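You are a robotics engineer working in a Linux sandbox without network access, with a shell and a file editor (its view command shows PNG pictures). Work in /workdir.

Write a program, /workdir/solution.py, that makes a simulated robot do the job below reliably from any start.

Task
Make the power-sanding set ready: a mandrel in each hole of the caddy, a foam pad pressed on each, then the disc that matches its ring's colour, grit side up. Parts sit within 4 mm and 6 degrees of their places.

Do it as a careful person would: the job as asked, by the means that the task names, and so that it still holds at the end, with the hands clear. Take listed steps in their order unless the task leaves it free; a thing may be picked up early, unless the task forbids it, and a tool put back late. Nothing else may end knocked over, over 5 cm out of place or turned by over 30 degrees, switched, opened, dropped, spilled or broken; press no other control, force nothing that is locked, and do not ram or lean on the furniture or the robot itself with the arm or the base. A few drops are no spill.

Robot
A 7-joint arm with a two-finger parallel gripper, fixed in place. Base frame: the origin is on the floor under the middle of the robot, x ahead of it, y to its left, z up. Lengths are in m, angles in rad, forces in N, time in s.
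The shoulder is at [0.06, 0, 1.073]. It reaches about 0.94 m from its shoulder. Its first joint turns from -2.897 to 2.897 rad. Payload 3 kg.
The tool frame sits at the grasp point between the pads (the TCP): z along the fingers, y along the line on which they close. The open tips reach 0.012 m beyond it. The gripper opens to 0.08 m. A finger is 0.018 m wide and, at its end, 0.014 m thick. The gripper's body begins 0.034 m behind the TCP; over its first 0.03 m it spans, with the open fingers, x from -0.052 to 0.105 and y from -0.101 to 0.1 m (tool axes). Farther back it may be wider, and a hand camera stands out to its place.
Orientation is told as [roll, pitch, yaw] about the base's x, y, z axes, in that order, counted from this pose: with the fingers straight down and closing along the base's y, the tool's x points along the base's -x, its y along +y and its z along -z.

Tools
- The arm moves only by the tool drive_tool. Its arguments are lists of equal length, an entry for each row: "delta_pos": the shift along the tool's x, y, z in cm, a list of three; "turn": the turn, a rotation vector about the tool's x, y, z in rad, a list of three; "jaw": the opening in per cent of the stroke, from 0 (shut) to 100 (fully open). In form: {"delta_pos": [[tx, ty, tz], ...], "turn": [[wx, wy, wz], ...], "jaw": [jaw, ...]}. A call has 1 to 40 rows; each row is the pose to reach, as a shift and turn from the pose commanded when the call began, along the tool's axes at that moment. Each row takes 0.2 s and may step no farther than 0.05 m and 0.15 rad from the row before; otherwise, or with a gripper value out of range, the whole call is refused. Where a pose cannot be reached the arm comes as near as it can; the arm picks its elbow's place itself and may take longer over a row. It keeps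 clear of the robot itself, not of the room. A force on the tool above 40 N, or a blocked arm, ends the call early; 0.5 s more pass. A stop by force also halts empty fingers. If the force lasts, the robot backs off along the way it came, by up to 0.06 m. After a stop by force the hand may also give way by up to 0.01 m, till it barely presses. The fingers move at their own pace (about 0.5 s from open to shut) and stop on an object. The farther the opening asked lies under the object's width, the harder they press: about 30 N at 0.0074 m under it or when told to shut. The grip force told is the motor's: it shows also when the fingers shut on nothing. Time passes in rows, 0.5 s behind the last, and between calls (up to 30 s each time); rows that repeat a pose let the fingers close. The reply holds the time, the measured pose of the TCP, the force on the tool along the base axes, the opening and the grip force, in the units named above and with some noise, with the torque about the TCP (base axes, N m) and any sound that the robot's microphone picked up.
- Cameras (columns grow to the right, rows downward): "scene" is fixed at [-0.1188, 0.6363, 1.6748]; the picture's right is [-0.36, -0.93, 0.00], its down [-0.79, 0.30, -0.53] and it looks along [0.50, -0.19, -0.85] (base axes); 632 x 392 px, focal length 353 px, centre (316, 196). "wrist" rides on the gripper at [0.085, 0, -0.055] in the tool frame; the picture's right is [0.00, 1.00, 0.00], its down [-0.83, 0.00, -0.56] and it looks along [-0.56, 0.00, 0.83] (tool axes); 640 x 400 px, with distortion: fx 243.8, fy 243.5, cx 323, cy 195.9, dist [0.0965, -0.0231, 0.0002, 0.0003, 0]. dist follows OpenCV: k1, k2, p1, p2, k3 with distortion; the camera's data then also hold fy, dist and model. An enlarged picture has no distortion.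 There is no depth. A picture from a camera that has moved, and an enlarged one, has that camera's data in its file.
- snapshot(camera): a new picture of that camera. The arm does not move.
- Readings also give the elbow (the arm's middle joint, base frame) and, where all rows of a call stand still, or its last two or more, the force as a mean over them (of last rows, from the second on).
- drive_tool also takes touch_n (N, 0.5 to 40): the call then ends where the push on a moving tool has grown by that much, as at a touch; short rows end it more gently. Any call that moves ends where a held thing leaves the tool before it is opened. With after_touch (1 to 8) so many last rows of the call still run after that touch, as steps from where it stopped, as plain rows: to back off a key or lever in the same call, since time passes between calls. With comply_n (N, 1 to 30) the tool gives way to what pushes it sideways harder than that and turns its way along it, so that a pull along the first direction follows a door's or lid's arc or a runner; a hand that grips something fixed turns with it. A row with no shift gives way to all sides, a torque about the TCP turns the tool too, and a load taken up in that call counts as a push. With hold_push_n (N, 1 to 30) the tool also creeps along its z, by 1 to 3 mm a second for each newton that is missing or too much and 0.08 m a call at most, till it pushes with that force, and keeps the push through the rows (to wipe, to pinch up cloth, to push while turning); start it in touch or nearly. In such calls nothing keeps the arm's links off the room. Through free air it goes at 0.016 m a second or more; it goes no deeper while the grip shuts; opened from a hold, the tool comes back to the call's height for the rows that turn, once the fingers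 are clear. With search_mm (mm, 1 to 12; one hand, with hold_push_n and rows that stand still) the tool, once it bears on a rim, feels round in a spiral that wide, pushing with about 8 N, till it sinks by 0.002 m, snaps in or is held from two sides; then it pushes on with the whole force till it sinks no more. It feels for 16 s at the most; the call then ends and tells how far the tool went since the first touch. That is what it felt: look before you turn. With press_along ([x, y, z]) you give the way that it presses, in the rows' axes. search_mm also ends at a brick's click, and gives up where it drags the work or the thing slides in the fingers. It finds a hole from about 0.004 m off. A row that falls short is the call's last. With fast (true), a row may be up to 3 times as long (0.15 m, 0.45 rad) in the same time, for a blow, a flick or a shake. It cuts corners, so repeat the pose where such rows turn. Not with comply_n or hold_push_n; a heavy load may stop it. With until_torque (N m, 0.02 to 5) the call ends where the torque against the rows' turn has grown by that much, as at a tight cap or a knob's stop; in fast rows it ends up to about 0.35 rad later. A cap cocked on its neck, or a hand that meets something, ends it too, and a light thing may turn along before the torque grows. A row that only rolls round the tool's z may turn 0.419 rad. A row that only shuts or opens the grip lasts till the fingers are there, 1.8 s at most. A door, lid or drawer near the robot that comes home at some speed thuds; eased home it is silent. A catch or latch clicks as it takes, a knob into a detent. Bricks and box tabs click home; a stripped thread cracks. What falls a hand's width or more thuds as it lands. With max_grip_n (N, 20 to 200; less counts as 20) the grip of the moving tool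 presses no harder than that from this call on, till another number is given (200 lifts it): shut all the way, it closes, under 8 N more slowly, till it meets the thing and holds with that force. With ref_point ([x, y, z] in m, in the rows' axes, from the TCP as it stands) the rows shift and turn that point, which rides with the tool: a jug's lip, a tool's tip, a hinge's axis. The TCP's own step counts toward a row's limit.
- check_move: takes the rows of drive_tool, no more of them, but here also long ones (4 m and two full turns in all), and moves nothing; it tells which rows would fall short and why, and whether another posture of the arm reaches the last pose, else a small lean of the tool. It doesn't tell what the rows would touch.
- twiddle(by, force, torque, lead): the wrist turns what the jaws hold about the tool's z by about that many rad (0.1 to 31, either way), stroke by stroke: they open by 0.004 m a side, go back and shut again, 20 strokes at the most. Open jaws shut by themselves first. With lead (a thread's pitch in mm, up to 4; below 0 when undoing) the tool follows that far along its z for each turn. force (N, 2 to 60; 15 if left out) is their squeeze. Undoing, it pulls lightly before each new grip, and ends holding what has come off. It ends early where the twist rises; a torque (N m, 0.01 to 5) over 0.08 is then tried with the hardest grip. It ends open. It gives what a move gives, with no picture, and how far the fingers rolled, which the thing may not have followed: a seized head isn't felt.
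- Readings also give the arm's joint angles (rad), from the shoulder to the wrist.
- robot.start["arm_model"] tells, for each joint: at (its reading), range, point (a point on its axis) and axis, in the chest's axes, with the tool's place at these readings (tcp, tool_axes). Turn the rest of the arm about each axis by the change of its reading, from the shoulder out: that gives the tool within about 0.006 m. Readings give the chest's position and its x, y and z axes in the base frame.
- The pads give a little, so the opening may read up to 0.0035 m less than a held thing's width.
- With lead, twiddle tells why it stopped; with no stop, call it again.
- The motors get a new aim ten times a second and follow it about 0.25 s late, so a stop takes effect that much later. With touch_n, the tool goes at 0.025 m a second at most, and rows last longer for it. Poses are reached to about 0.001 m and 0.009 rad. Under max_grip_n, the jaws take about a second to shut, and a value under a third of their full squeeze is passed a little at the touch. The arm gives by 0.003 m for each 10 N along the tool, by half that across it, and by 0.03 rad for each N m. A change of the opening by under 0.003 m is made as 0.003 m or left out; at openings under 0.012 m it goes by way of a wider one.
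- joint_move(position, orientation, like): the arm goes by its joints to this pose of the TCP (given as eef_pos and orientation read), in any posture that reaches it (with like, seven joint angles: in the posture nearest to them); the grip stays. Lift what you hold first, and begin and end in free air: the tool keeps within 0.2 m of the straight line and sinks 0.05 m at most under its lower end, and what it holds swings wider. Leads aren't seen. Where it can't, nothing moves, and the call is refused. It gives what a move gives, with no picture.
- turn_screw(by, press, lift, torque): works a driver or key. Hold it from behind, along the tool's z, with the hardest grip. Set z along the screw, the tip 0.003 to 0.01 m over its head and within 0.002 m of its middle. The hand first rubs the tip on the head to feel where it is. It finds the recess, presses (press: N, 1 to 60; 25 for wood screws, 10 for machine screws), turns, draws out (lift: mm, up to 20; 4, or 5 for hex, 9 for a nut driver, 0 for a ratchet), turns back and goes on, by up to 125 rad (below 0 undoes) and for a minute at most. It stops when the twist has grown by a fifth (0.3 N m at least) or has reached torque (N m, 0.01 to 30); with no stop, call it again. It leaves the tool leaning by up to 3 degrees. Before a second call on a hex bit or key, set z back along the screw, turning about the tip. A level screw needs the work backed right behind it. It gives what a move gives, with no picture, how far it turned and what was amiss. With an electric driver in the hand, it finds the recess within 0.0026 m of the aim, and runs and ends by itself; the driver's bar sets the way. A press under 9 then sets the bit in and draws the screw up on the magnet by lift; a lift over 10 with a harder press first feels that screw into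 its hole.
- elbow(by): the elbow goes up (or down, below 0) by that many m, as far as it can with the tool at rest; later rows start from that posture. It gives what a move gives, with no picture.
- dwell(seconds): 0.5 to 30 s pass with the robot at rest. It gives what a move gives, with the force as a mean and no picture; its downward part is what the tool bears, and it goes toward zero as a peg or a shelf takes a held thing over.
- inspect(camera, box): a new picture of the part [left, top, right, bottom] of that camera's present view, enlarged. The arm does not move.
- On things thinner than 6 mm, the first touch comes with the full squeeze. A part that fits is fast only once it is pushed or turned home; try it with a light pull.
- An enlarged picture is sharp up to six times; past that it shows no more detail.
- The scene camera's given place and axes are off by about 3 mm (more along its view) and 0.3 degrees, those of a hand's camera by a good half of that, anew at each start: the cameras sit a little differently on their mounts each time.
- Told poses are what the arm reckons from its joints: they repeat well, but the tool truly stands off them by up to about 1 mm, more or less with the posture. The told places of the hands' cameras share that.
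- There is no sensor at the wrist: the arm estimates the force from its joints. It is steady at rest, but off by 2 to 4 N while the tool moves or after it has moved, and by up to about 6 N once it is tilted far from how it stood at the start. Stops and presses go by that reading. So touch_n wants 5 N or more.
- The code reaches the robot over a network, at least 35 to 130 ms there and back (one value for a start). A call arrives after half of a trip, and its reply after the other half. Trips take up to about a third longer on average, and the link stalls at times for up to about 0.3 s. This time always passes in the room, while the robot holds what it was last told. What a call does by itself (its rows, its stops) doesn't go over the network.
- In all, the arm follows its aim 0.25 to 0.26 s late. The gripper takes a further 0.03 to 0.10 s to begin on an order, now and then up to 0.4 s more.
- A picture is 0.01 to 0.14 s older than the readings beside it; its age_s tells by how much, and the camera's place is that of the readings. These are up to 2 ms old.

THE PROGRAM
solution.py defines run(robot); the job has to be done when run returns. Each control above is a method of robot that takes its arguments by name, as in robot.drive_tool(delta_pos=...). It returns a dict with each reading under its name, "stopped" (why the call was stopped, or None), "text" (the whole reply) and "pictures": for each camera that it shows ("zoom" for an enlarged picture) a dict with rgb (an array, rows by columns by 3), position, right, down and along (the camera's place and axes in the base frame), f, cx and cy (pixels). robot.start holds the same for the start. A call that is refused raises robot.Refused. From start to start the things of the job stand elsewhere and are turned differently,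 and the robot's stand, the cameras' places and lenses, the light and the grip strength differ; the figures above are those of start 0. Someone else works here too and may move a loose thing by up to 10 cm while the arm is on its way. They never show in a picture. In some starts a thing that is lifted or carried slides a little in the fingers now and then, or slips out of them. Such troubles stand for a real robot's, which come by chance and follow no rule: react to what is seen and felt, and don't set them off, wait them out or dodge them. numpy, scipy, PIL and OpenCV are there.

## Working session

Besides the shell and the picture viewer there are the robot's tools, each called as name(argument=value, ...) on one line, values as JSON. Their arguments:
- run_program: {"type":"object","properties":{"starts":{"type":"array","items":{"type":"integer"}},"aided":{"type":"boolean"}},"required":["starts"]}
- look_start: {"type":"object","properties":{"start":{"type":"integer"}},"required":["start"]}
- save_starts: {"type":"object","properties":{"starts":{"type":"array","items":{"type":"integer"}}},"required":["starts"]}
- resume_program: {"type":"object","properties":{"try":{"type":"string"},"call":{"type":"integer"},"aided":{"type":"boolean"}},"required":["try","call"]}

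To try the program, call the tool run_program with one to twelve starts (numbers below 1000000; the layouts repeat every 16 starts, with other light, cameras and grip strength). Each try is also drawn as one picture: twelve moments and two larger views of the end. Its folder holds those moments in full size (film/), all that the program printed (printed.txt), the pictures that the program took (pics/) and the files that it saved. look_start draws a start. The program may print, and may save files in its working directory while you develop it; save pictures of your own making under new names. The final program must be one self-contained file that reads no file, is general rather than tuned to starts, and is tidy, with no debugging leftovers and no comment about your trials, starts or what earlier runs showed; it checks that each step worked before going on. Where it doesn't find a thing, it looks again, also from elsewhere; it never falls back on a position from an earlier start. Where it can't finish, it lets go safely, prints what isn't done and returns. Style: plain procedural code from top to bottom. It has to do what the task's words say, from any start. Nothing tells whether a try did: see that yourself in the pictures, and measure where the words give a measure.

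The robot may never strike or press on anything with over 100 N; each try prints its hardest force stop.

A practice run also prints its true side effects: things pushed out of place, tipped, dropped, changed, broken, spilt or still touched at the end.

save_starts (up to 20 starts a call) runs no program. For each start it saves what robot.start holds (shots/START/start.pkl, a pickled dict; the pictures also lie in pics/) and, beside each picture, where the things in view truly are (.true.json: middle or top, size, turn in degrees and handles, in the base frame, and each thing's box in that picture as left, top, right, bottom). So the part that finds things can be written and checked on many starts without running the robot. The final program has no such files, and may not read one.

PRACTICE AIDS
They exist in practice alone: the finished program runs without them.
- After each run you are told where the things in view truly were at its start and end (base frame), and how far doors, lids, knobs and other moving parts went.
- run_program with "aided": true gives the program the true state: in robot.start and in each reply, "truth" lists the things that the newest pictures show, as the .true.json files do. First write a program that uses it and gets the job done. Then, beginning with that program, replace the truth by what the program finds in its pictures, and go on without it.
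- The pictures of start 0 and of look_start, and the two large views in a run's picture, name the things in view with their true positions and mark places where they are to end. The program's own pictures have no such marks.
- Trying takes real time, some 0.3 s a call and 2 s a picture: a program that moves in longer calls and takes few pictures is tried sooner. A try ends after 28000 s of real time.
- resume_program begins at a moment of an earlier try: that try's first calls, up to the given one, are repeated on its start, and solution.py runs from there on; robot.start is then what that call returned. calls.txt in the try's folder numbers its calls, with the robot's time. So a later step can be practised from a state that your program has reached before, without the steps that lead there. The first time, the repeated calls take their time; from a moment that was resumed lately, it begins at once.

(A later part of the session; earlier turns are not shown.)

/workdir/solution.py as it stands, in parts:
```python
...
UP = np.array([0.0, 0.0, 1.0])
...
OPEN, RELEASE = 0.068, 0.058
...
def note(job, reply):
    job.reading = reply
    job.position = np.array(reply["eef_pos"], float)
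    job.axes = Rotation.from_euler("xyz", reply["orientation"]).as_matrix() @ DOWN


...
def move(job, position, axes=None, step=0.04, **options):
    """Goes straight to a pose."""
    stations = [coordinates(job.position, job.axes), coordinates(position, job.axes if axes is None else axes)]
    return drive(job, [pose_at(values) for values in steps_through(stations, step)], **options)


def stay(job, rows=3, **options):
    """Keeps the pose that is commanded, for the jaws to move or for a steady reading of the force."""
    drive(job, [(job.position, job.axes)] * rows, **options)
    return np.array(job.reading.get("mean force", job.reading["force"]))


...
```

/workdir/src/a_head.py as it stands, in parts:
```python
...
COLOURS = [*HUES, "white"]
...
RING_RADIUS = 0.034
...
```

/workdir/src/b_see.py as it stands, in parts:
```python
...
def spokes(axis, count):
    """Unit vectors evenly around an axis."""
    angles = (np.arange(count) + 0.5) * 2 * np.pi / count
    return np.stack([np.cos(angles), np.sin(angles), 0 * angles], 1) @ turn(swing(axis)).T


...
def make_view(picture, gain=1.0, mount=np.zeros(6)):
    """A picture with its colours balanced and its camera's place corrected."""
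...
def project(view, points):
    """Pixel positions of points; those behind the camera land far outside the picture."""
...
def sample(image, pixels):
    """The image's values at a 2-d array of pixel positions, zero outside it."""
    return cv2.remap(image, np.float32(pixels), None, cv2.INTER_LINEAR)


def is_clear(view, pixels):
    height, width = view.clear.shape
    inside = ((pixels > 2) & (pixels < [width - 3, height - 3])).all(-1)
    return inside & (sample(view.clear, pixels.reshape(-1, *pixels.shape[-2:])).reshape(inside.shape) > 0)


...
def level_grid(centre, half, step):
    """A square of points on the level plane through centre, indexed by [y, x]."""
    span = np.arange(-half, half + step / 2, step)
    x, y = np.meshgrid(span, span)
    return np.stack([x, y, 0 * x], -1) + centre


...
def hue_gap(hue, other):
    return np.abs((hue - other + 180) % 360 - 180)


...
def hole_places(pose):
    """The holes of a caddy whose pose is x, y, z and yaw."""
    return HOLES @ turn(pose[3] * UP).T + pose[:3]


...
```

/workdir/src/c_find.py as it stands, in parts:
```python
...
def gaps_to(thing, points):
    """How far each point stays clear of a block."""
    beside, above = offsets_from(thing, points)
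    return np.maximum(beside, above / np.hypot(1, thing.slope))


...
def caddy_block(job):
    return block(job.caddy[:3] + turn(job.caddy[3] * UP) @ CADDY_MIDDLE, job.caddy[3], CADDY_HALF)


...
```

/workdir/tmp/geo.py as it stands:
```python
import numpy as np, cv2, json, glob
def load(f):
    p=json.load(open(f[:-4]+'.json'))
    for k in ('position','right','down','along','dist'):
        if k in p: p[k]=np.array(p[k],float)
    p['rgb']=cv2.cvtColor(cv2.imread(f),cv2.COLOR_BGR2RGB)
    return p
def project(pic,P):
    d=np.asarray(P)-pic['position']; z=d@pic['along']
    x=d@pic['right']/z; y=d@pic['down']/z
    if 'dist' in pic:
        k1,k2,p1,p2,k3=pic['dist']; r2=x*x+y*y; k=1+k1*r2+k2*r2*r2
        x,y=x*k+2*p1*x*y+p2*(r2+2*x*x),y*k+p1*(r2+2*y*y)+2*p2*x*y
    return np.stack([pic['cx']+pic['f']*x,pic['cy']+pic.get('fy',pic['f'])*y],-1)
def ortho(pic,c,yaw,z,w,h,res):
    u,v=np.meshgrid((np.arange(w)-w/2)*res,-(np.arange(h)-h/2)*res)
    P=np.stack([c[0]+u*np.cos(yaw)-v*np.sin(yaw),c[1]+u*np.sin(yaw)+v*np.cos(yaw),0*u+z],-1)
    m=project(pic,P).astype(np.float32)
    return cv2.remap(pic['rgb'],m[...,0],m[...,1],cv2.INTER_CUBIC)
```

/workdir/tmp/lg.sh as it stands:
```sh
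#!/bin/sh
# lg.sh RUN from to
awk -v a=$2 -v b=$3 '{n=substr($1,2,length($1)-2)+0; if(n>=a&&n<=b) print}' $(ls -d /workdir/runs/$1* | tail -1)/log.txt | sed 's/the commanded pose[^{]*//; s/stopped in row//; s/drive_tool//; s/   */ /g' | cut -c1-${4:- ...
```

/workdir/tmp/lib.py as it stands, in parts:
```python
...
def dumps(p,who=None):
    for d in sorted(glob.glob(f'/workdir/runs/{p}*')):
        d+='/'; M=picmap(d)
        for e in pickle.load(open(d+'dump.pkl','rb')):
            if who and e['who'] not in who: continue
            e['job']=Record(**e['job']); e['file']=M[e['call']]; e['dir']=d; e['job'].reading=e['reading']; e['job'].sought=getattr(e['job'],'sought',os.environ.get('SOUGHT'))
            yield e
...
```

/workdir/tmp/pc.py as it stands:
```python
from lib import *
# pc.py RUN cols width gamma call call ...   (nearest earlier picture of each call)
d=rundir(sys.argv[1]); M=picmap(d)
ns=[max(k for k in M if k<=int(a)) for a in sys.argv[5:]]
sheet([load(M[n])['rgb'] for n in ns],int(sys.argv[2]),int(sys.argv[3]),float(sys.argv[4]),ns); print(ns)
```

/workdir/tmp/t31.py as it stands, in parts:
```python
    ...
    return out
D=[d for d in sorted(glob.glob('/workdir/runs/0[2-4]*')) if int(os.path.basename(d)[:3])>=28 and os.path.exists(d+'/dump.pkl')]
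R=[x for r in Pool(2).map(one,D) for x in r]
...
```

View /workdir/tmp/a.png

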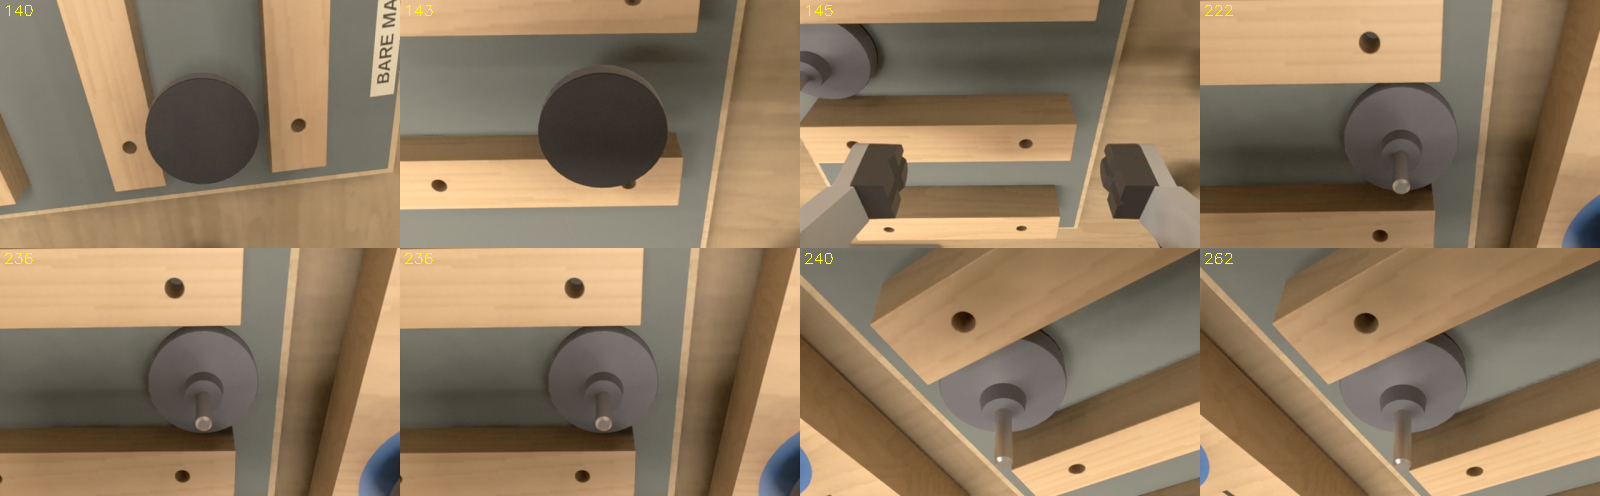

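```bash
cd /workdir/tmp && ./lg.sh 048_start345 225 330 190 | grep -v "follow_caddy\|is_seated\|measure_seat\|lower_" | head -50; python3 pc.py 048_start345 4 400 0.7 147 233 238 240 245 265 272 279
```

```text
[226] survey loose [1, 6, 6] stacks [1, 1, 1, 1, 0, 1] trays 5
[231] remeasure True black 1 views share 0.93 at [477.8, 693.3, 765.2] tilt 59.5 
[231] plan_grasp mandrel black at [477.8, 693.3, 765.2] tilt 59.5 -> lean 54 yaw 41 gap -2.0 stretch 0.698 cost 15.41
[235] remeasure True black 2 views share 0.79 at [477.8, 693.2, 765.1] tilt 59.6 
[237] remeasure True black 3 views share 0.78 at [478.5, 693.4, 765.1] tilt 59.5 
[240] reach_for True share 0.78 q [1.0, 1.2, 0.1, 0.9, -0.4, 0.9, -0.4]
[245] measure_held True MULTI share 0.82 top [-4.0, 0.3, 6.7] axis [-46.7, -0.3] w 36.3 f 14 
[245] seat FAILED holding True at [476.9, 688.9, 792.0]
[250] set_aside at [115.9, 730.9, 837.3]
[262] look_round loose [1, 6, 6]
[266] remeasure True black 1 views share 0.91 at [92.2, 753.8, 765.2] tilt 59.4 ERR [-1.7, 1.3, -0.7] truetilt 60
[266] plan_grasp mandrel black at [92.2, 753.8, 765.2] tilt 59.4 -> lean 63 yaw 47 gap 5.1 stretch 0.664 cost 10.40
[270] remeasure True black 2 views share 0.78 at [92.4, 753.5, 765.1] tilt 59.5 ERR [-1.4, 1.0, -0.8] truetilt 60
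[272] remeasure True black 3 views share 0.79 at [92.8, 753.5, 765.7] tilt 59.4 ERR [-1.0, 1.1, -0.3] truetilt 60
[275] reach_for True share 0.83 q [1.2, 1.1, 0.4, 1.2, -0.4, 0.8, -0.7]
[279] measure_held True share 0.88 top [-3.4, 0.2, 0.8] axis [-51.2, 0.5] w 36.7 f 13 ERR [-1.3, 0.2, -0.5] truetilt 59
[279] seat FAILED holding True at [95.0, 751.3, 785.9]
[284] set_aside at [83.9, 723.1, 829.0]
[294] look_round loose [1, 6, 6]
[298] remeasure True black 1 views share 0.93 at [70.2, 738.0, 765.2] tilt 59.4 ERR [-1.6, 0.6, -0.7] truetilt 60
[298] plan_grasp mandrel black at [70.2, 738.0, 765.2] tilt 59.4 -> lean 72 yaw 46 gap 12.7 stretch 0.629 cost 10.59
[302] remeasure True black 2 views share 0.85 at [70.5, 738.6, 765.3] tilt 59.2 ERR [-1.3, 1.2, -0.7] truetilt 60
[304] remeasure True black 3 views share 0.80 at [70.5, 738.3, 765.5] tilt 59.3 ERR [-1.2, 0.9, -0.5] truetilt 60
[307] reach_for True share 0.82 q [1.1, 1.0, 0.5, 1.5, -0.4, 0.6, -0.7]
[312] measure_held True MULTI share 0.82 top [-3.6, -0.5, 1.4] axis [-54.7, -0.4] w 36.5 f 13 ERR [-1.2, 0.8, -0.4] truetilt 60
[312] seat FAILED holding True at [73.0, 735.2, 786.1]
[317] set_aside at [97.4, 751.6, 826.1]
[329] look_round loose [1, 6, 6]
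[147, 231, 237, 239, 244, 265, 272, 279]
```

View /workdir/tmp/a.png

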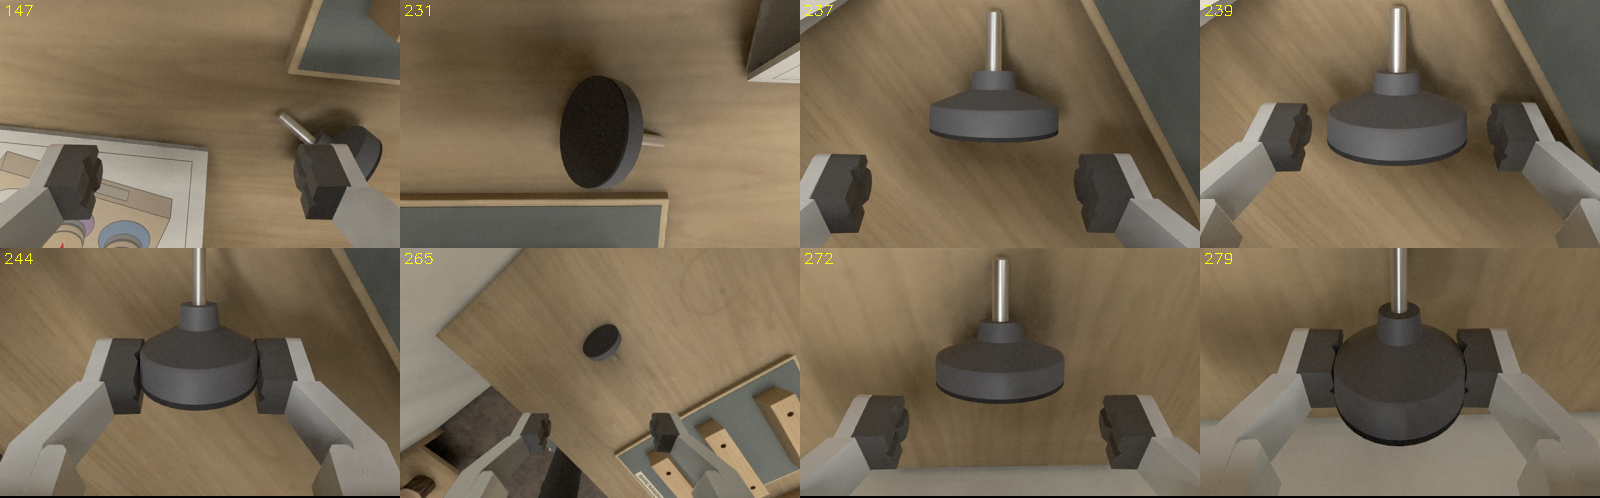

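```bash
cd /workdir/tmp && ./lg.sh 048_start350 108 2000 170 | grep -v "follow_caddy\|is_seated\|measure_seat\|lower_\|measure_held\|press\|stay\|pad\|disc\|orange\|reach_for True\|remeasure False black 1" | grep -v "remeasure True \(red\|green\|blue\|yellow\|purple\|white\)" | cut -c1-150 | sed -n '1,4p;16,70p'; grep -c "remeasure False black 1" ../runs/048_start350/log.txt
```

```text
[108] remeasure True black 1 views share 0.93 at [533.6, 237.4, 786.5] tilt 0.1 ERR [0.7, -0.5, -0.0] truetilt 0
[108] plan_grasp mandrel black at [533.6, 237.4, 786.5] tilt 0.1 -> lean 0 yaw 108 gap 32.6 stretch 0.449 cost 0.14
[111] remeasure True black 2 views share 0.95 at [533.7, 237.4, 786.5] tilt 0.4 ERR [0.7, -0.4, -0.0] truetilt 0
[112] STOP {'heard': 'thud'} [0.5341, 0.2374, 0.8139] 0.068
[181] plan_grasp mandrel black at [590.1, 446.3, 786.5] tilt 0.0 -> lean 0 yaw 117 gap 32.7 stretch 0.610 cost 0.19
[184] remeasure True black 2 views share 0.93 at [590.0, 446.4, 786.5] tilt 0.3 ERR [1.0, -0.5, 0.0] truetilt 0
[186] remeasure True black 3 views share 0.91 at [589.9, 446.4, 786.5] tilt 0.3 ERR [0.8, -0.6, -0.0] truetilt 0
[218] remeasure True black 1 views share 0.61 at [515.1, -602.3, 796.0] tilt 130.2 
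[218] plan_grasp mandrel black at [515.1, -602.3, 796.0] tilt 130.2 -> lean -90 yaw -38 gap 1.8 stretch 0.591 cost 13.57
[221] remeasure False black 2 views share 0.30 at [515.1, -602.3, 796.0] tilt 130.2 
[221] reach_for False share 0.30 q [-0.0, 0.9, -0.9, 1.8, 0.4, 0.2, 0.7]
[248] look_round loose [0, 6, 6]
[264] survey loose [8, 6, 6] stacks [1, 1, 1, 1, 0, 1] trays 0
[308] look_round loose [0, 6, 6]
[324] survey loose [9, 6, 6] stacks [1, 1, 1, 1, 0, 1] trays 0
[372] look_round loose [0, 6, 6]
[385] STOP 4: the held thing left the tool; {} [0.6582, -0.1773, 0.7629] 0.0353
[386] STOP 1: the held thing left the tool; {} [0.6582, -0.1773, 0.7629] 0.0315
[409] STOP 2: the force on the tool passed its limit at 40 N (the readings are from after the stop); the c {} [0.7264, 0.1095, 0.8245] 0.0319
[429] look_round loose [1, 6, 6]
[442] STOP 4: the held thing left the tool; {} [0.7151, 0.0965, 0.8134] 0.035
[477] STOP 2: the force on the tool changed by as much as was asked; {} [0.5392, -0.4167, 0.7634] 0.0676
[485] STOP 2: the force on the tool changed by as much as was asked; {} [0.5361, -0.4173, 0.7623] 0.0676
[493] STOP 1: the force on the tool passed its limit at 40 N (the readings are from after the stop); the c {} [0.5374, -0.4165, 0.7619] 0.0676
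[504] STOP 4: the held thing left the tool; {} [0.5394, -0.4159, 0.7558] 0.0346
[542] STOP 4: the held thing left the tool; {} [0.5131, -0.138, 0.7618] 0.0315
[554] STOP 5: the force on the tool changed by as much as was asked; {} [0.7303, 0.0311, 0.8211] 0.0365
[577] STOP 2: the force on the tool changed by as much as was asked; {} [0.7185, -0.4196, 0.7637] 0.0684
[585] STOP 2: the force on the tool changed by as much as was asked; {} [0.7194, -0.4173, 0.7618] 0.0684
[596] STOP 2: the held thing left the tool; {} [0.7218, -0.4158, 0.7555] 0.0315
[634] STOP 4: the held thing left the tool; {} [0.5815, -0.3413, 0.763] 0.0327
[635] STOP 3: the held thing left the tool; {} [0.5815, -0.3413, 0.7631] 0.0315
[640] STOP 6: the held thing left the tool; {} [0.6107, -0.1849, 0.8007] 0.0334
[640] travel FAILED to [641.9, -15.0, 846.5] at [610.7, -184.9, 800.7] q [-0.1, 0.5, -0.2, 2.1, 0.2, 0.5, -1.7]
[642] seat FAILED holding False at [610.9, -185.0, 800.7]
[655] look_round loose [1, 2, 6]
[668] STOP 4: the held thing left the tool; {} [0.6023, -0.2388, 0.7638] 0.0315
[923] survey loose [6, 1, 1] stacks [3, 3, 3, 3, 0, 3] trays 0
[962] look_round loose [2, 1, 1]
[986] survey loose [5, 1, 1] stacks [3, 3, 3, 3, 0, 3] trays 0
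[1020] look_round loose [1, 1, 1]
[1038] stacks [3, 3, 3, 3, 0, 3]
[1038] end: clock 2167.0 cpu 1403
[1038] RESULT 122 222 122 002 ??? 11? worst 2.5 mm 0 deg
0
```

```bash
cd /workdir/tmp && ./lg.sh 048_start350 0 60 170 | head -12; ./lg.sh 048_start350 378 412 170; head -3 ../runs/048_start350/calls.txt; python3 - <<'E'
from lib import *
E=list(dumps('048_start350'))
print([(e['call'],e['who']) for e in E[:22]])
j=E[30]['job']; print(j.gain, j.table, j.tabletop, j.trays, j.card, j.mount)
E
python3 pc.py 048_start350 4 400 1 4 10 26 29 32 35 38 41
```

```text
[23] study_table caddy [684.3, 27.4, 776.0, 4750.4] rygbpw card True
[39] follow_caddy True share 0.99 moved 0.2
[39] survey loose [12, 6, 6] stacks [0, 0, 0, 0, 0, 0] trays 0
[44] remeasure True black 1 views share 0.98 at [827.4, 424.6, 786.7] tilt 0.3 
[44] plan_grasp mandrel black at [827.4, 424.6, 786.7] tilt 0.3 -> lean -33 yaw 174 gap 13.9 stretch 0.708 cost 1.21
[47] remeasure True black 2 views share 0.97 at [827.5, 424.6, 786.9] tilt 1.2 
[49] remeasure True black 3 views share 0.96 at [827.7, 424.7, 786.7] tilt 1.8 
[52] reach_for True share 0.96 q [0.3, 1.4, 0.4, 0.7, -0.6, 0.5, -2.8]
[56] measure_held True share 0.97 top [1.8, -0.3, -0.8] axis [31.1, -0.6] w 35.0 f 21 
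[59] follow_caddy True share 1.00 moved 0.2
[60] measure_seat hole 0 [0.1, 0.1, 0.0]
[379] remeasure True orange 2 views share 0.96 at [658.3, -177.1, 760.7] tilt 0.3 ERR [0.2, -1.1, -0.3] truetilt 0
[381] remeasure True orange 3 views share 0.94 at [658.4, -177.2, 761.3] tilt 0.2 ERR [0.4, -1.3, 0.3] truetilt 0
[384] reach_for True share 0.81 q [-0.2, 0.7, -0.1, 1.9, 0.2, 0.5, -2.8]
[385] STOP 4: the held thing left the tool; {} [0.6582, -0.1773, 0.7629] 0.0353
[386] STOP 1: the held thing left the tool; {} [0.6582, -0.1773, 0.7629] 0.0315
[388] measure_held True share 0.88 top [0.6, -0.4, 2.1] axis [0.6, 0.0] w 36.1 f 10 ERR [0.6, -2.1, -0.2] truetilt 0
[391] follow_caddy True share 0.99 moved 0.1
[392] measure_seat hole 0 [0.0, 0.2, 0.3]
[393] measure_held True share 0.89 top [0.8, -0.3, 1.9] axis [0.2, -0.0] w 36.1 f 10 ERR [1.6, -1.4, 0.1] truetilt 0
[395] measure_held True share 0.92 top [1.1, -0.4, 1.8] axis [0.2, -0.0] w 36.1 f 10 ERR [1.1, -1.3, 0.9] truetilt 0
[397] lower_flat off [0.2, 0.3, -0.1]
[400] is_seated BIAS pad -0.53 0.10 -0.04 aim -0.31 0.25 -0.34 lean -0
[400] is_seated True hole 0 share 0.92 off [-0.9, 0.2, -0.4] tilt 0.7 ERR [1.3, -1.7, -0.4] truetilt 0
[406] stay ['hold_push_n', 'press_along'] F [-5.3, 0.5, 14.7] z 0.8232
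[409] STOP 2: the force on the tool passed its limit at 40 N (the readings are from after the stop); the c {} [0.7264, 0.1095, 0.8245] 0.0319
[409] press True
1 2.5 s drive_tool
2 2.7 s check_move
3 4.1 s drive_tool
[(4, 'overview'), (5, 'study_table'), (8, 'overview'), (11, 'study_table'), (14, 'study_table'), (17, 'study_table'), (20, 'study_table'), (23, 'study_table'), (27, 'overview'), (30, 'overview'), (33, 'overview'), (36, 'overview'), (39, 'overview'), (43, 'fit_one'), (44, 'fit_one'), (47, 'reach_for'), (49, 'reach_for'), (51, 'reach_for'), (56, 'measure_held'), (59, 'seat'), (60, 'measure_seat'), (61, 'measure_held')]
[0.94 0.98 1.09] 0.7399593174511003 namespace(centre=array([0.86, 0.01, 0.74]), yaw=np.float64(1.5707963267948966), half=array([0.68, 0.37]), radius=0.0, slope=0.0) [] namespace(centre=array([ 0.98, -0.01,  0.88]), yaw=np.float64(-1.5285241075631015), half=array([0.21, 0.07]), radius=0.0, slope=1.9642857142857142) [ 0. -0. -0. -0. -0. -0.]
[4, 8, 23, 27, 30, 33, 36, 39]
```

View /workdir/tmp/a.png

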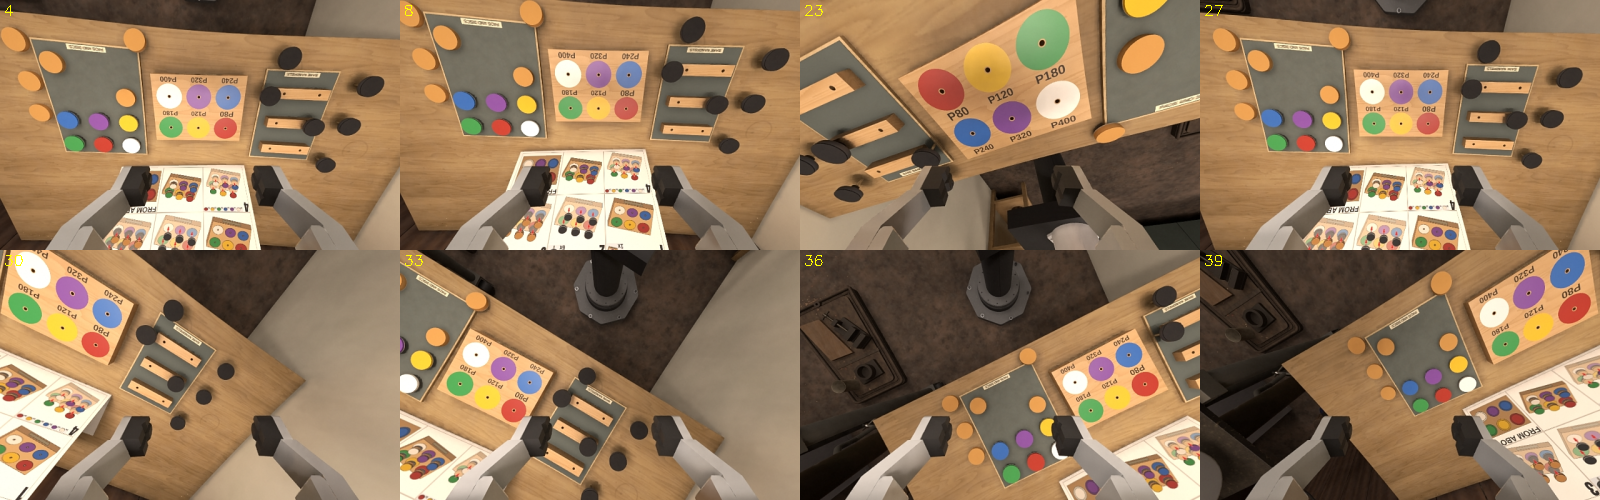

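```bash
cd /workdir/tmp && ./lg.sh 048_start350 406 445 170; sed -n 400,412p ../runs/048_start350/calls.txt; python3 pc.py 048_start350 4 400 0.8 400 410 413 414 417 418 433 436
```

```text
[406] stay ['hold_push_n', 'press_along'] F [-5.3, 0.5, 14.7] z 0.8232
[409] STOP 2: the force on the tool passed its limit at 40 N (the readings are from after the stop); the c {} [0.7264, 0.1095, 0.8245] 0.0319
[409] press True
[414] follow_caddy True share 0.89 moved 1.2
[418] follow_caddy True share 0.90 moved 1.4
[419] is_seated False hole 0 share 0.24 off [-1.4, -1.7, 0.0] tilt 0.2 ERR [10.8, 9.4, -0.0] truetilt 0
[429] look_round loose [1, 6, 6]
[433] remeasure True orange 1 views share 0.96 at [715.9, 96.8, 811.2] tilt 0.4 ERR [0.9, -1.2, 0.2] truetilt 0
[433] plan_grasp pad orange at [715.9, 96.8, 811.2] tilt 0.4 -> lean 0 yaw 44 gap 8.6 stretch 0.576 cost 0.39
[436] remeasure True orange 2 views share 0.96 at [715.7, 96.9, 810.9] tilt 0.2 ERR [0.7, -1.1, -0.1] truetilt 0
[438] remeasure True orange 3 views share 0.96 at [715.3, 96.5, 811.0] tilt 1.3 ERR [0.4, -1.4, 0.0] truetilt 0
[441] reach_for True share 0.89 q [0.4, 0.7, -0.3, 1.8, 0.3, 0.7, -1.0]
[442] STOP 4: the held thing left the tool; {} [0.7151, 0.0965, 0.8134] 0.035
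[445] measure_held True share 0.90 top [-0.4, -0.3, 2.2] axis [-1.3, 0.1] w 36.5 f 9 ERR [-0.6, -2.1, 0.4] truetilt 0
400 941.9 s inspect
401 942.1 s check_move
402 943.2 s drive_tool
403 944.2 s drive_tool
404 945.5 s drive_tool
405 946.7 s drive_tool
406 950.2 s drive_tool
407 951.4 s drive_tool
408 953.3 s drive_tool
409 954.2 s drive_tool
410 954.3 s inspect
411 954.5 s check_move
412 959.1 s drive_tool
[400, 410, 410, 414, 415, 418, 433, 436]
```

View /workdir/tmp/a.png

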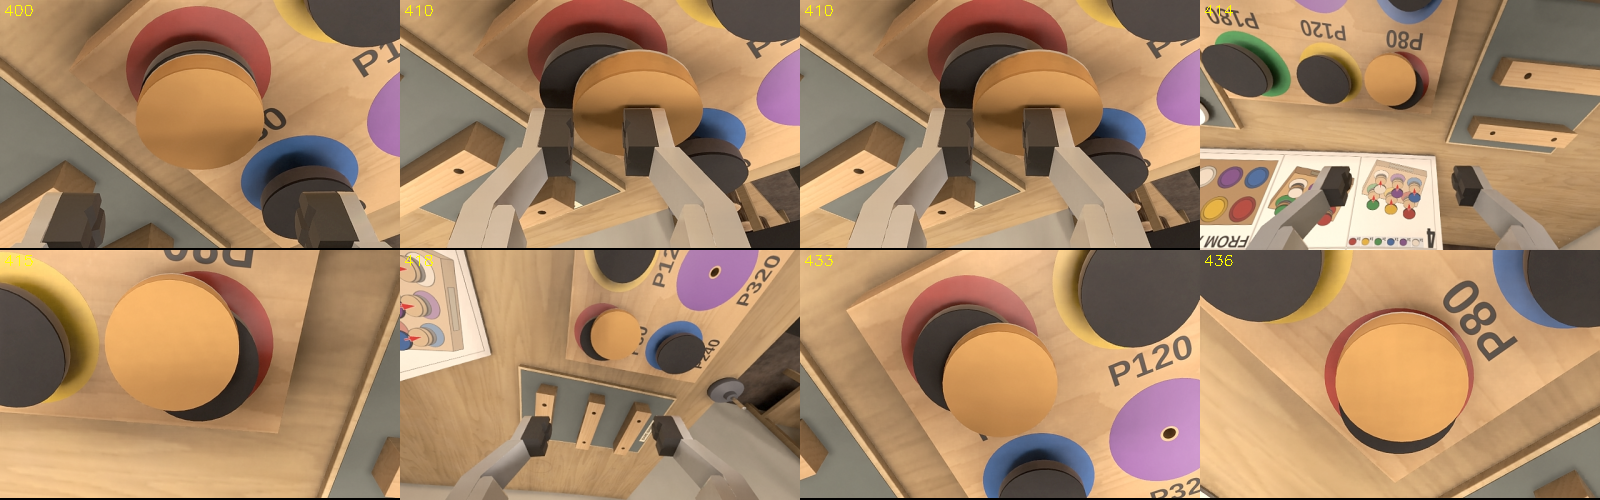

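```bash
cd /workdir && cat tmp/res.py; cat tmp/x2.py; cat > tmp/x3.py <<'E'

def run(robot):
    job = Record(robot=robot, jaw=0.0, held=None)
    note(job, robot.start)
    def show(n): print(n, job.reading['eef_pos'], job.reading.get('mean force', job.reading['force']), job.reading['gripper_width'], job.reading['stopped'] and job.reading['stopped'][:80], job.reading['joint angles'])
    job.reading['stopped'] = None
    show('start')
    p = job.position.copy()
    stay(job, 3); show('stay')
    move(job, p + 0.009 * UP, step=0.002); show('up')
    stay(job, 3); show('stay')
    job.jaw = OPEN
    move(job, p + 0.069 * UP, step=0.02); show('open')
    print(job.reading['text'][:600])
E
cat src/[a-y]_*.py tmp/x3.py > solution.py
```

```text
import glob as _glob
def _resume(robot, folder, call):
    entry = [e for e in _pk.load(open('/workdir/runs/%s/dump.pkl' % folder, 'rb')) if e['call'] <= call][-1]
    robot.start['arm_model'] = _pk.load(open(_glob.glob('/workdir/shots/*/start.pkl')[0], 'rb'))['arm_model']
    job = Record(**entry['job']); job.robot = robot; job.held = None; job.jaw = OPEN
    note(job, robot.start); set_jaw(job, OPEN)
    job.camera = make_view(robot.snapshot(camera='wrist')['pictures']['wrist'])
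    job.camera.eye, job.camera.axes = (job.camera.eye - job.position) @ job.axes, job.camera.axes @ job.axes
    return job
def _run(robot):
    job = _resume(robot, '043_start213', 213)
    fit_all(job, 'mandrel')
```

resume_program(try="048_start350", call=406)

```text
start 350: the program ran to its end; ended at 956 s after 4 calls; force stops 0; side effects: none; picture: runs/049_start350/film.png
truly, at the start (base frame, m): mandrel caddy middle [0.676, 0.028, 0.758], turned -88.0 degrees; sanding mandrel middle [0.589, 0.447, 0.763], turned 105.0 degrees; foam pad middle [0.515, -0.137, 0.752], turned -41.0 degrees; abrasive disc middle [0.81, -0.258, 0.76], turned -90.0 degrees; sanding mandrel middle [0.622, 0.211, 0.772], turned -4.0 degrees; foam pad middle [0.539, -0.415, 0.746], turned 106.0 degrees; abrasive disc middle [0.734, -0.176, 0.76], turned -90.0 degrees; sanding mandrel middle [0.702, 0.345, 0.772], turned -90.0 degrees; foam pad middle [0.582, -0.34, 0.755], turned -90.0 degrees; abrasive disc middle [0.81, -0.34, 0.76], turned -90.0 degrees; sanding mandrel middle [0.533, 0.238, 0.763], turned -126.0 degrees; foam pad middle [0.658, -0.176, 0.755], turned -90.0 degrees; abrasive disc middle [0.734, -0.34, 0.76], turned -90.0 degrees; sanding mandrel middle [0.697, 0.442, 0.763], turned -127.0 degrees; foam pad middle [0.721, -0.416, 0.746], turned -76.0 degrees; abrasive disc middle [0.734, -0.258, 0.76], turned -90.0 degrees
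truly, at the end (base frame, m): mandrel caddy middle [0.676, 0.028, 0.758], turned -88.0 degrees; sanding mandrel middle [0.641, -0.053, 0.776], turned 67.0 degrees; foam pad middle [0.515, -0.137, 0.752], turned -41.0 degrees; abrasive disc middle [0.81, -0.258, 0.76], turned -90.0 degrees; sanding mandrel middle [0.733, -0.05, 0.776], turned -34.0 degrees; foam pad middle [0.539, -0.415, 0.746], turned 106.0 degrees; abrasive disc middle [0.734, -0.176, 0.76], turned -90.0 degrees; sanding mandrel middle [0.73, 0.03, 0.776], turned -120.0 degrees; foam pad middle [0.582, -0.34, 0.755], turned -90.0 degrees; abrasive disc middle [0.81, -0.34, 0.76], turned -90.0 degrees; sanding mandrel middle [0.489, 0.167, 0.763], turned 68.0 degrees; foam pad middle [0.726, 0.11, 0.805], turned -79.0 degrees; abrasive disc middle [0.734, -0.34, 0.76], turned -90.0 degrees; sanding mandrel middle [0.635, 0.106, 0.776], turned -134.0 degrees; foam pad middle [0.721, -0.416, 0.746], turned -76.0 degrees; abrasive disc middle [0.734, -0.258, 0.76], turned -90.0 degrees
start [0.7264, 0.1097, 0.8234] [-5.26, 0.46, 14.71] 0.0 None [0.211, 0.712, -0.054, 1.693, 0.052, 0.74, -2.351]
stay [0.7264, 0.1097, 0.8234] [-5.04, 0.54, 14.72] 0.0 None [0.211, 0.712, -0.054, 1.693, 0.052, 0.74, -2.351]
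up [0.7262, 0.1091, 0.824] [0.0, 0.3, 0.4] 0.0 None [0.209, 0.707, -0.054, 1.696, 0.051, 0.74, -2.351]
stay [0.7262, 0.1093, 0.824] [-0.08, -0.01, -0.02] 0.0 None [0.211, 0.709, -0.054, 1.696, 0.051, 0.74, -2.351]
open [0.7262, 0.1095, 0.892] [0.5, 0.2, 0.3] 0.0684 None [0.206, 0.59, -0.049, 1.7, 0.033, 0.855, -2.34]
clock: 956.1
eef_pos: [0.7262, 0.1095, 0.892]
orientation: [0.003, 0.0, 2.484]
force: [0.5, 0.2, 0.3]
torque: [0.02, 0.12, -0.12]
gripper_width: 0.0684
gripper_force: 0.1
joint angles: [0.206, 0.59, -0.049, 1.7, 0.033, 0.855, -2.34]
elbow: [0.2999, 0.046, 1.2899]
joints allow a turn about the tool's z of: [4.887, -1.745]
chest position: [-0.0002, -0.0, 1.073]
chest axes: [[1.0, 0.0, 0.0], [0.0, 1.0, 0.0], [0.0, 0.0, 1.0]]
```

```bash
cd /workdir/tmp
cat > t40.py <<'E'
from lib import *
seen={}
for d in sorted(glob.glob('/workdir/runs/0[2-4]*')):
    s=int(d.split('start')[1])
    if s in seen or not os.path.exists(d+'/dump.pkl'): continue
    try:
        E=[e for e in dumps(os.path.basename(d)) if e['dir']==d+'/']
        k=[i for i,e in enumerate(E) if e['who']=='fit_one'][0]
    except Exception as x: continue
    if E[0]['who']!='overview' or E[0]['call']>8: continue
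    job=E[k]['job']
    V=[make_view(load(e['file']),1.0,job.mount) for e in E[:k]]
    who=[e['who'] for e in E[:k]]
    rec=dict(gain=job.gain,rings=job.rings,d=d)
    def rings(views):
        circles = hole_places(job.caddy)[:, None] + 0.6 * RING_RADIUS * spokes(UP, 24)
        return np.array([np.median(sample(v.rgb, project(v, circles)),axis=1) for v in views])
    o=[job.rings.index(c) for c in COLOURS]
    rec['first']=rings(V[:1])[0][o]
    rec['close']=rings(V[k-10:k-5])[:,o]
    rec['survey']=rings(V[k-5:k-4])[0][o]
    v=V[k-5]
    g=level_grid(np.array([*job.caddy[:2],job.table]),.5,.01).reshape(-1,3)
    tb=getattr(job,'tabletop',None)
    ok=(gaps_to(caddy_block(job),g-UP)>.03)&is_clear(v,project(v,g)[None])[0]
    rgb=sample(v.rgb,project(v,g)[None])[0]; hsv=cv2.cvtColor(rgb[None],cv2.COLOR_RGB2HSV)[0]
    w=ok&(hue_gap(hsv[:,0],34)<14)&(hsv[:,1]>.2)&(hsv[:,1]<.62)&(hsv[:,2]>.3)
    rec['wood']=np.median(rgb[w],0)
    # mat: pixels round the discs
    T=[t for e in E[:k] for t in e['truth'] if t['name']=='abrasive disc']
    D=[p for p in job.loose if p.kind=='disc' and p.share>.8]
    pts=np.vstack([p.top*[1,1,0]+(job.table+.003)*UP+.042*spokes(UP,24) for p in D])
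    c=sample(v.rgb,project(v,pts)[None])[0]; h=cv2.cvtColor(c[None],cv2.COLOR_RGB2HSV)[0]
    rec['mat']=np.median(c[h[:,1]<.3],0)
    # finger
    rec['finger']=np.array([np.median(u.rgb[330:380,120:150].reshape(-1,3),0) for u in V[k-5:k]])
    seen[s]=rec
pickle.dump(seen,open('colours.pkl','wb')); print(len(seen))
E
time python3 t40.py; python3 - <<'E'
from lib import *
S=pickle.load(open('colours.pkl','rb'))
def hsv(c): return cv2.cvtColor(np.float32([[c]]),cv2.COLOR_RGB2HSV)[0,0]
for s,r in S.items():
    print(s,'g',r['gain'],'white',r['survey'][5],'wood',hsv(r['wood']*r['gain']),'mat',hsv(r['mat']*r['gain']))
E
```

```text
64
10 g [0.99 0.97 1.04] white [0.98 1.   0.97] wood [33.69  0.39  0.55] mat [134.42   0.04   0.38]
11 g [0.92 0.99 1.11] white [0.95 0.9  0.8 ] wood [34.24  0.39  0.49] mat [133.83   0.05   0.33]
12 g [0.99 0.99 1.03] white [0.88 0.88 0.85] wood [34.16  0.39  0.5 ] mat [149.27   0.06   0.34]
3 g [0.94 0.98 1.1 ] white [0.84 0.81 0.72] wood [34.08  0.38  0.47] mat [133.53   0.05   0.33]
4 g [0.97 0.99 1.05] white [0.78 0.76 0.72] wood [34.09  0.39  0.49] mat [149.18   0.05   0.32]
5 g [0.98 1.01 1.09] white [0. 0. 0.] wood [34.14  0.39  0.48] mat [148.     0.06   0.31]
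6 g [0.96 1.   1.04] white [0.83 0.81 0.77] wood [34.44  0.38  0.5 ] mat [156.76   0.06   0.34]
7 g [0.92 0.99 1.11] white [0.87 0.82 0.74] wood [33.9   0.39  0.45] mat [130.23   0.05   0.29]
102 g [0.93 0.99 1.08] white [0.96 0.91 0.84] wood [34.61  0.37  0.57] mat [153.06   0.05   0.4 ]
109 g [0.96 0.99 1.05] white [0.89 0.87 0.81] wood [34.47  0.39  0.53] mat [142.78   0.04   0.35]
110 g [0.98 0.99 1.03] white [0.8  0.8  0.77] wood [34.36  0.39  0.5 ] mat [152.66   0.06   0.34]
111 g [0.9  1.01 1.11] white [0.93 0.84 0.77] wood [33.74  0.38  0.53] mat [152.51   0.05   0.35]
113 g [0.97 0.99 1.04] white [0.88 0.87 0.84] wood [34.35  0.38  0.45] mat [152.     0.06   0.31]
120 g [0.99 0.98 1.03] white [0.81 0.83 0.79] wood [34.44  0.39  0.49] mat [149.15   0.06   0.32]
207 g [1.   0.99 1.01] white [0.89 0.91 0.9 ] wood [34.44  0.38  0.53] mat [168.54   0.05   0.35]
13 g [0.95 0.99 1.07] white [0.78 0.75 0.7 ] wood [33.78  0.39  0.45] mat [138.29   0.04   0.3 ]
8 g [0.97 0.98 1.05] white [0.97 0.96 0.92] wood [35.11  0.38  0.59] mat [153.43   0.06   0.38]
1 g [0.98 0.99 1.04] white [0.88 0.87 0.84] wood [34.51  0.38  0.46] mat [149.15   0.05   0.31]
2 g [0.96 0.99 1.06] white [0.77 0.75 0.7 ] wood [34.5   0.4   0.44] mat [147.43   0.05   0.29]
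9 g [0.92 0.99 1.1 ] white [0.8  0.76 0.68] wood [33.94  0.4   0.44] mat [135.65   0.04   0.29]
208 g [0.96 0.99 1.06] white [0.93 0.9  0.84] wood [34.58  0.4   0.54] mat [128.66   0.04   0.37]
209 g [0.94 0.99 1.08] white [1.   0.99 0.92] wood [34.59  0.38  0.53] mat [139.53   0.05   0.36]
210 g [1.02 0.97 1.01] white [0.91 0.94 0.91] wood [34.69  0.4   0.57] mat [131.     0.05   0.38]
211 g [0.94 0.99 1.07] white [0.79 0.75 0.69] wood [32.99  0.39  0.44] mat [130.28   0.03   0.29]
212 g [0.98 0.99 1.04] white [0.76 0.74 0.71] wood [34.62  0.39  0.48] mat [160.17   0.05   0.31]
213 g [0.92 0.98 1.12] white [0. 0. 0.] wood [34.33  0.39  0.43] mat [138.99   0.04   0.28]
214 g [0.96 0.99 1.06] white [0.82 0.79 0.75] wood [34.3   0.38  0.5 ] mat [153.43   0.05   0.33]
215 g [0.96 0.98 1.06] white [0.93 0.92 0.85] wood [34.84  0.38  0.47] mat [145.52   0.06   0.32]
216 g [0.94 0.99 1.07] white [0.92 0.88 0.82] wood [34.2   0.38  0.51] mat [150.39   0.05   0.32]
217 g [0.99 0.99 1.02] white [0.88 0.89 0.88] wood [34.61  0.39  0.54] mat [155.74   0.05   0.34]
218 g [0.97 0.98 1.04] white [0.82 0.82 0.78] wood [34.31  0.38  0.44] mat [145.74   0.04   0.29]
219 g [0.97 0.99 1.04] white [0.89 0.89 0.85] wood [34.43  0.39  0.49] mat [147.5    0.04   0.32]
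316 g [0.93 1.01 1.08] white [1.   0.94 0.88] wood [34.2   0.38  0.53] mat [144.86   0.05   0.36]
317 g [0.94 0.99 1.08] white [0.91 0.85 0.76] wood [33.61  0.4   0.54] mat [82.44  0.06  0.35]
318 g [0.95 0.99 1.08] white [0.85 0.81 0.74] wood [34.34  0.39  0.51] mat [145.62   0.05   0.34]
319 g [0.92 0.99 1.11] white [0.86 0.8  0.73] wood [34.63  0.38  0.48] mat [152.09   0.05   0.32]
320 g [0.96 0.99 1.06] white [0.8  0.77 0.73] wood [34.47  0.39  0.46] mat [151.97   0.05   0.31]
321 g [0.92 0.99 1.1 ] white [0.98 0.94 0.86] wood [33.57  0.39  0.5 ] mat [126.17   0.04   0.33]
322 g [0.99 0.98 1.04] white [0.83 0.84 0.79] wood [34.73  0.39  0.49] mat [153.66   0.05   0.33]
323 g [0.97 0.98 1.05] white [0.84 0.83 0.77] wood [34.24  0.4   0.5 ] mat [120.21   0.04   0.34]
324 g [0.94 0.99 1.08] white [0.65 0.62 0.57] wood [34.29  0.39  0.4 ] mat [146.03   0.06   0.25]
325 g [0.91 0.98 1.13] white [0. 0. 0.] wood [34.56  0.38  0.5 ] mat [139.01   0.05   0.32]
326 g [0.99 0.98 1.03] white [0.83 0.84 0.81] wood [34.6   0.38  0.52] mat [159.64   0.05   0.35]
327 g [0.93 0.99 1.09] white [0.89 0.85 0.77] wood [34.06  0.39  0.46] mat [138.57   0.04   0.3 ]
328 g [0.92 0.99 1.1 ] white [0.82 0.77 0.69] wood [34.09  0.39  0.45] mat [126.63   0.04   0.28]
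329 g [0.94 0.99 1.07] white [0.99 0.95 0.89] wood [34.53  0.38  0.58] mat [160.02   0.04   0.36]
330 g [0.96 0.99 1.06] white [0.95 0.93 0.88] wood [34.35  0.39  0.51] mat [139.02   0.05   0.34]
331 g [0.95 1.   1.05] white [0.85 0.81 0.78] wood [34.07  0.39  0.44] mat [146.67   0.04   0.28]
333 g [0.92 1.   1.09] white [0.91 0.83 0.76] wood [33.21  0.39  0.51] mat [129.08   0.04   0.33]
334 g [0.93 1.   1.09] white [0.75 0.7  0.64] wood [33.71  0.38  0.43] mat [148.07   0.05   0.29]
336 g [0.91 1.   1.11] white [0.83 0.76 0.68] wood [33.49  0.38  0.45] mat [142.     0.05   0.31]
338 g [0.97 0.99 1.04] white [0.85 0.84 0.79] wood [34.64  0.39  0.51] mat [140.58   0.05   0.34]
332 g [0.9  1.   1.13] white [1.   0.98 0.87] wood [34.24  0.38  0.58] mat [136.55   0.04   0.37]
335 g [0.92 0.99 1.11] white [0.83 0.78 0.71] wood [34.37  0.38  0.46] mat [152.23   0.06   0.3 ]
337 g [0.95 0.99 1.06] white [0.91 0.88 0.84] wood [33.98  0.39  0.47] mat [132.7    0.05   0.32]
339 g [0.97 0.99 1.04] white [0.77 0.75 0.71] wood [34.53  0.39  0.44] mat [152.57   0.05   0.3 ]
340 g [0.97 0.99 1.05] white [0.8  0.78 0.74] wood [34.28  0.39  0.51] mat [154.11   0.05   0.33]
341 g [0.92 0.99 1.1 ] white [0. 0. 0.] wood [33.92  0.4   0.4 ] mat [139.17   0.05   0.25]
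342 g [0.93 0.99 1.08] white [0.84 0.8  0.73] wood [34.19  0.39  0.51] mat [150.46   0.05   0.33]
343 g [0.95 0.99 1.07] white [0.91 0.88 0.82] wood [34.32  0.38  0.48] mat [146.84   0.06   0.33]
344 g [0.96 0.99 1.05] white [0.84 0.82 0.78] wood [34.29  0.38  0.46] mat [160.19   0.05   0.3 ]
345 g [0.95 0.99 1.07] white [0.83 0.81 0.75] wood [33.96  0.39  0.47] mat [148.51   0.04   0.31]
349 g [1.   0.99 1.01] white [0.74 0.75 0.74] wood [34.99  0.39  0.46] mat [157.14   0.05   0.3 ]
350 g [0.94 0.98 1.09] white [1.   1.   0.91] wood [28.37  0.41  0.67] mat [29.57  0.05  0.44]
real	0m14.112s
user	0m13.183s
sys	0m0.485s
```

save_starts(starts=[2000,2001,2002,2003,2004,2005,2006,2007,2008,2009,2010,2011,2012,2013,2014,2015,2016,2017,2018,2019])

```text
shots/2000: start.pkl, pics/000_scene.true.json, pics/000_wrist.true.json
shots/2001: start.pkl, pics/000_scene.true.json, pics/000_wrist.true.json
shots/2002: start.pkl, pics/000_scene.true.json, pics/000_wrist.true.json
shots/2003: start.pkl, pics/000_scene.true.json, pics/000_wrist.true.json
shots/2004: start.pkl, pics/000_scene.true.json, pics/000_wrist.true.json
shots/2005: start.pkl, pics/000_scene.true.json, pics/000_wrist.true.json
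shots/2006: start.pkl, pics/000_scene.true.json, pics/000_wrist.true.json
shots/2007: start.pkl, pics/000_scene.true.json, pics/000_wrist.true.json
shots/2008: start.pkl, pics/000_scene.true.json, pics/000_wrist.true.json
shots/2009: start.pkl, pics/000_scene.true.json, pics/000_wrist.true.json
shots/2010: start.pkl, pics/000_scene.true.json, pics/000_wrist.true.json
shots/2011: start.pkl, pics/000_scene.true.json, pics/000_wrist.true.json
shots/2012: start.pkl, pics/000_scene.true.json, pics/000_wrist.true.json
shots/2013: start.pkl, pics/000_scene.true.json, pics/000_wrist.true.json
shots/2014: start.pkl, pics/000_scene.true.json, pics/000_wrist.true.json
shots/2015: start.pkl, pics/000_scene.true.json, pics/000_wrist.true.json
shots/2016: start.pkl, pics/000_scene.true.json, pics/000_wrist.true.json
shots/2017: start.pkl, pics/000_scene.true.json, pics/000_wrist.true.json
shots/2018: start.pkl, pics/000_scene.true.json, pics/000_wrist.true.json
shots/2019: start.pkl, pics/000_scene.true.json, pics/000_wrist.true.json
```

```bash
cd /workdir; ls shots | tr '\n' ' '; ls -R shots/2000; python3 -c "
import pickle
s=pickle.load(open('shots/2000/start.pkl','rb')); print(s.keys()); print(s['pictures']['wrist'].keys())"
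```

```text
0 1 10 11 12 13 14 15 2 2000 2001 2002 2003 2004 2005 2006 2007 2008 2009 2010 2011 2012 2013 2014 2015 2016 2017 2018 2019 3 4 5 6 7 8 9 shots/2000:
pics
start.pkl

shots/2000/pics:
000_scene.json
000_scene.png
000_scene.true.json
000_wrist.json
000_wrist.png
000_wrist.true.json
dict_keys(['stopped', 'text', 'clock', 'eef_pos', 'orientation', 'force', 'torque', 'gripper_width', 'gripper_force', 'joint angles', 'elbow', 'chest position', 'chest axes', 'pictures', 'arm_model'])
dict_keys(['position', 'right', 'down', 'along', 'f', 'cx', 'cy', 'fy', 'dist', 'model', 'age_s', 'rgb'])
```

save_starts(starts=[2020,2021,2022,2023,2024,2025,2026,2027,2028,2029,2030,2031,2032,2033,2034,2035,2036,2037,2038,2039])

```text
shots/2020: start.pkl, pics/000_scene.true.json, pics/000_wrist.true.json
shots/2021: start.pkl, pics/000_scene.true.json, pics/000_wrist.true.json
shots/2022: start.pkl, pics/000_scene.true.json, pics/000_wrist.true.json
shots/2023: start.pkl, pics/000_scene.true.json, pics/000_wrist.true.json
shots/2024: start.pkl, pics/000_scene.true.json, pics/000_wrist.true.json
shots/2025: start.pkl, pics/000_scene.true.json, pics/000_wrist.true.json
shots/2026: start.pkl, pics/000_scene.true.json, pics/000_wrist.true.json
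shots/2027: start.pkl, pics/000_scene.true.json, pics/000_wrist.true.json
shots/2028: start.pkl, pics/000_scene.true.json, pics/000_wrist.true.json
shots/2029: start.pkl, pics/000_scene.true.json, pics/000_wrist.true.json
shots/2030: start.pkl, pics/000_scene.true.json, pics/000_wrist.true.json
shots/2031: start.pkl, pics/000_scene.true.json, pics/000_wrist.true.json
shots/2032: start.pkl, pics/000_scene.true.json, pics/000_wrist.true.json
shots/2033: start.pkl, pics/000_scene.true.json, pics/000_wrist.true.json
shots/2034: start.pkl, pics/000_scene.true.json, pics/000_wrist.true.json
shots/2035: start.pkl, pics/000_scene.true.json, pics/000_wrist.true.json
shots/2036: start.pkl, pics/000_scene.true.json, pics/000_wrist.true.json
shots/2037: start.pkl, pics/000_scene.true.json, pics/000_wrist.true.json
shots/2038: start.pkl, pics/000_scene.true.json, pics/000_wrist.true.json
shots/2039: start.pkl, pics/000_scene.true.json, pics/000_wrist.true.json
```

save_starts(starts=[2040,2041,2042,2043,2044,2045,2046,2047,2048,2049,2050,2051,2052,2053,2054,2055,2056,2057,2058,2059])

```text
shots/2040: start.pkl, pics/000_scene.true.json, pics/000_wrist.true.json
shots/2041: start.pkl, pics/000_scene.true.json, pics/000_wrist.true.json
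shots/2042: start.pkl, pics/000_scene.true.json, pics/000_wrist.true.json
shots/2043: start.pkl, pics/000_scene.true.json, pics/000_wrist.true.json
shots/2044: start.pkl, pics/000_scene.true.json, pics/000_wrist.true.json
shots/2045: start.pkl, pics/000_scene.true.json, pics/000_wrist.true.json
shots/2046: start.pkl, pics/000_scene.true.json, pics/000_wrist.true.json
shots/2047: start.pkl, pics/000_scene.true.json, pics/000_wrist.true.json
shots/2048: start.pkl, pics/000_scene.true.json, pics/000_wrist.true.json
shots/2049: start.pkl, pics/000_scene.true.json, pics/000_wrist.true.json
shots/2050: start.pkl, pics/000_scene.true.json, pics/000_wrist.true.json
shots/2051: start.pkl, pics/000_scene.true.json, pics/000_wrist.true.json
shots/2052: start.pkl, pics/000_scene.true.json, pics/000_wrist.true.json
shots/2053: start.pkl, pics/000_scene.true.json, pics/000_wrist.true.json
shots/2054: start.pkl, pics/000_scene.true.json, pics/000_wrist.true.json
shots/2055: start.pkl, pics/000_scene.true.json, pics/000_wrist.true.json
shots/2056: start.pkl, pics/000_scene.true.json, pics/000_wrist.true.json
shots/2057: start.pkl, pics/000_scene.true.json, pics/000_wrist.true.json
shots/2058: start.pkl, pics/000_scene.true.json, pics/000_wrist.true.json
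shots/2059: start.pkl, pics/000_scene.true.json, pics/000_wrist.true.json
```

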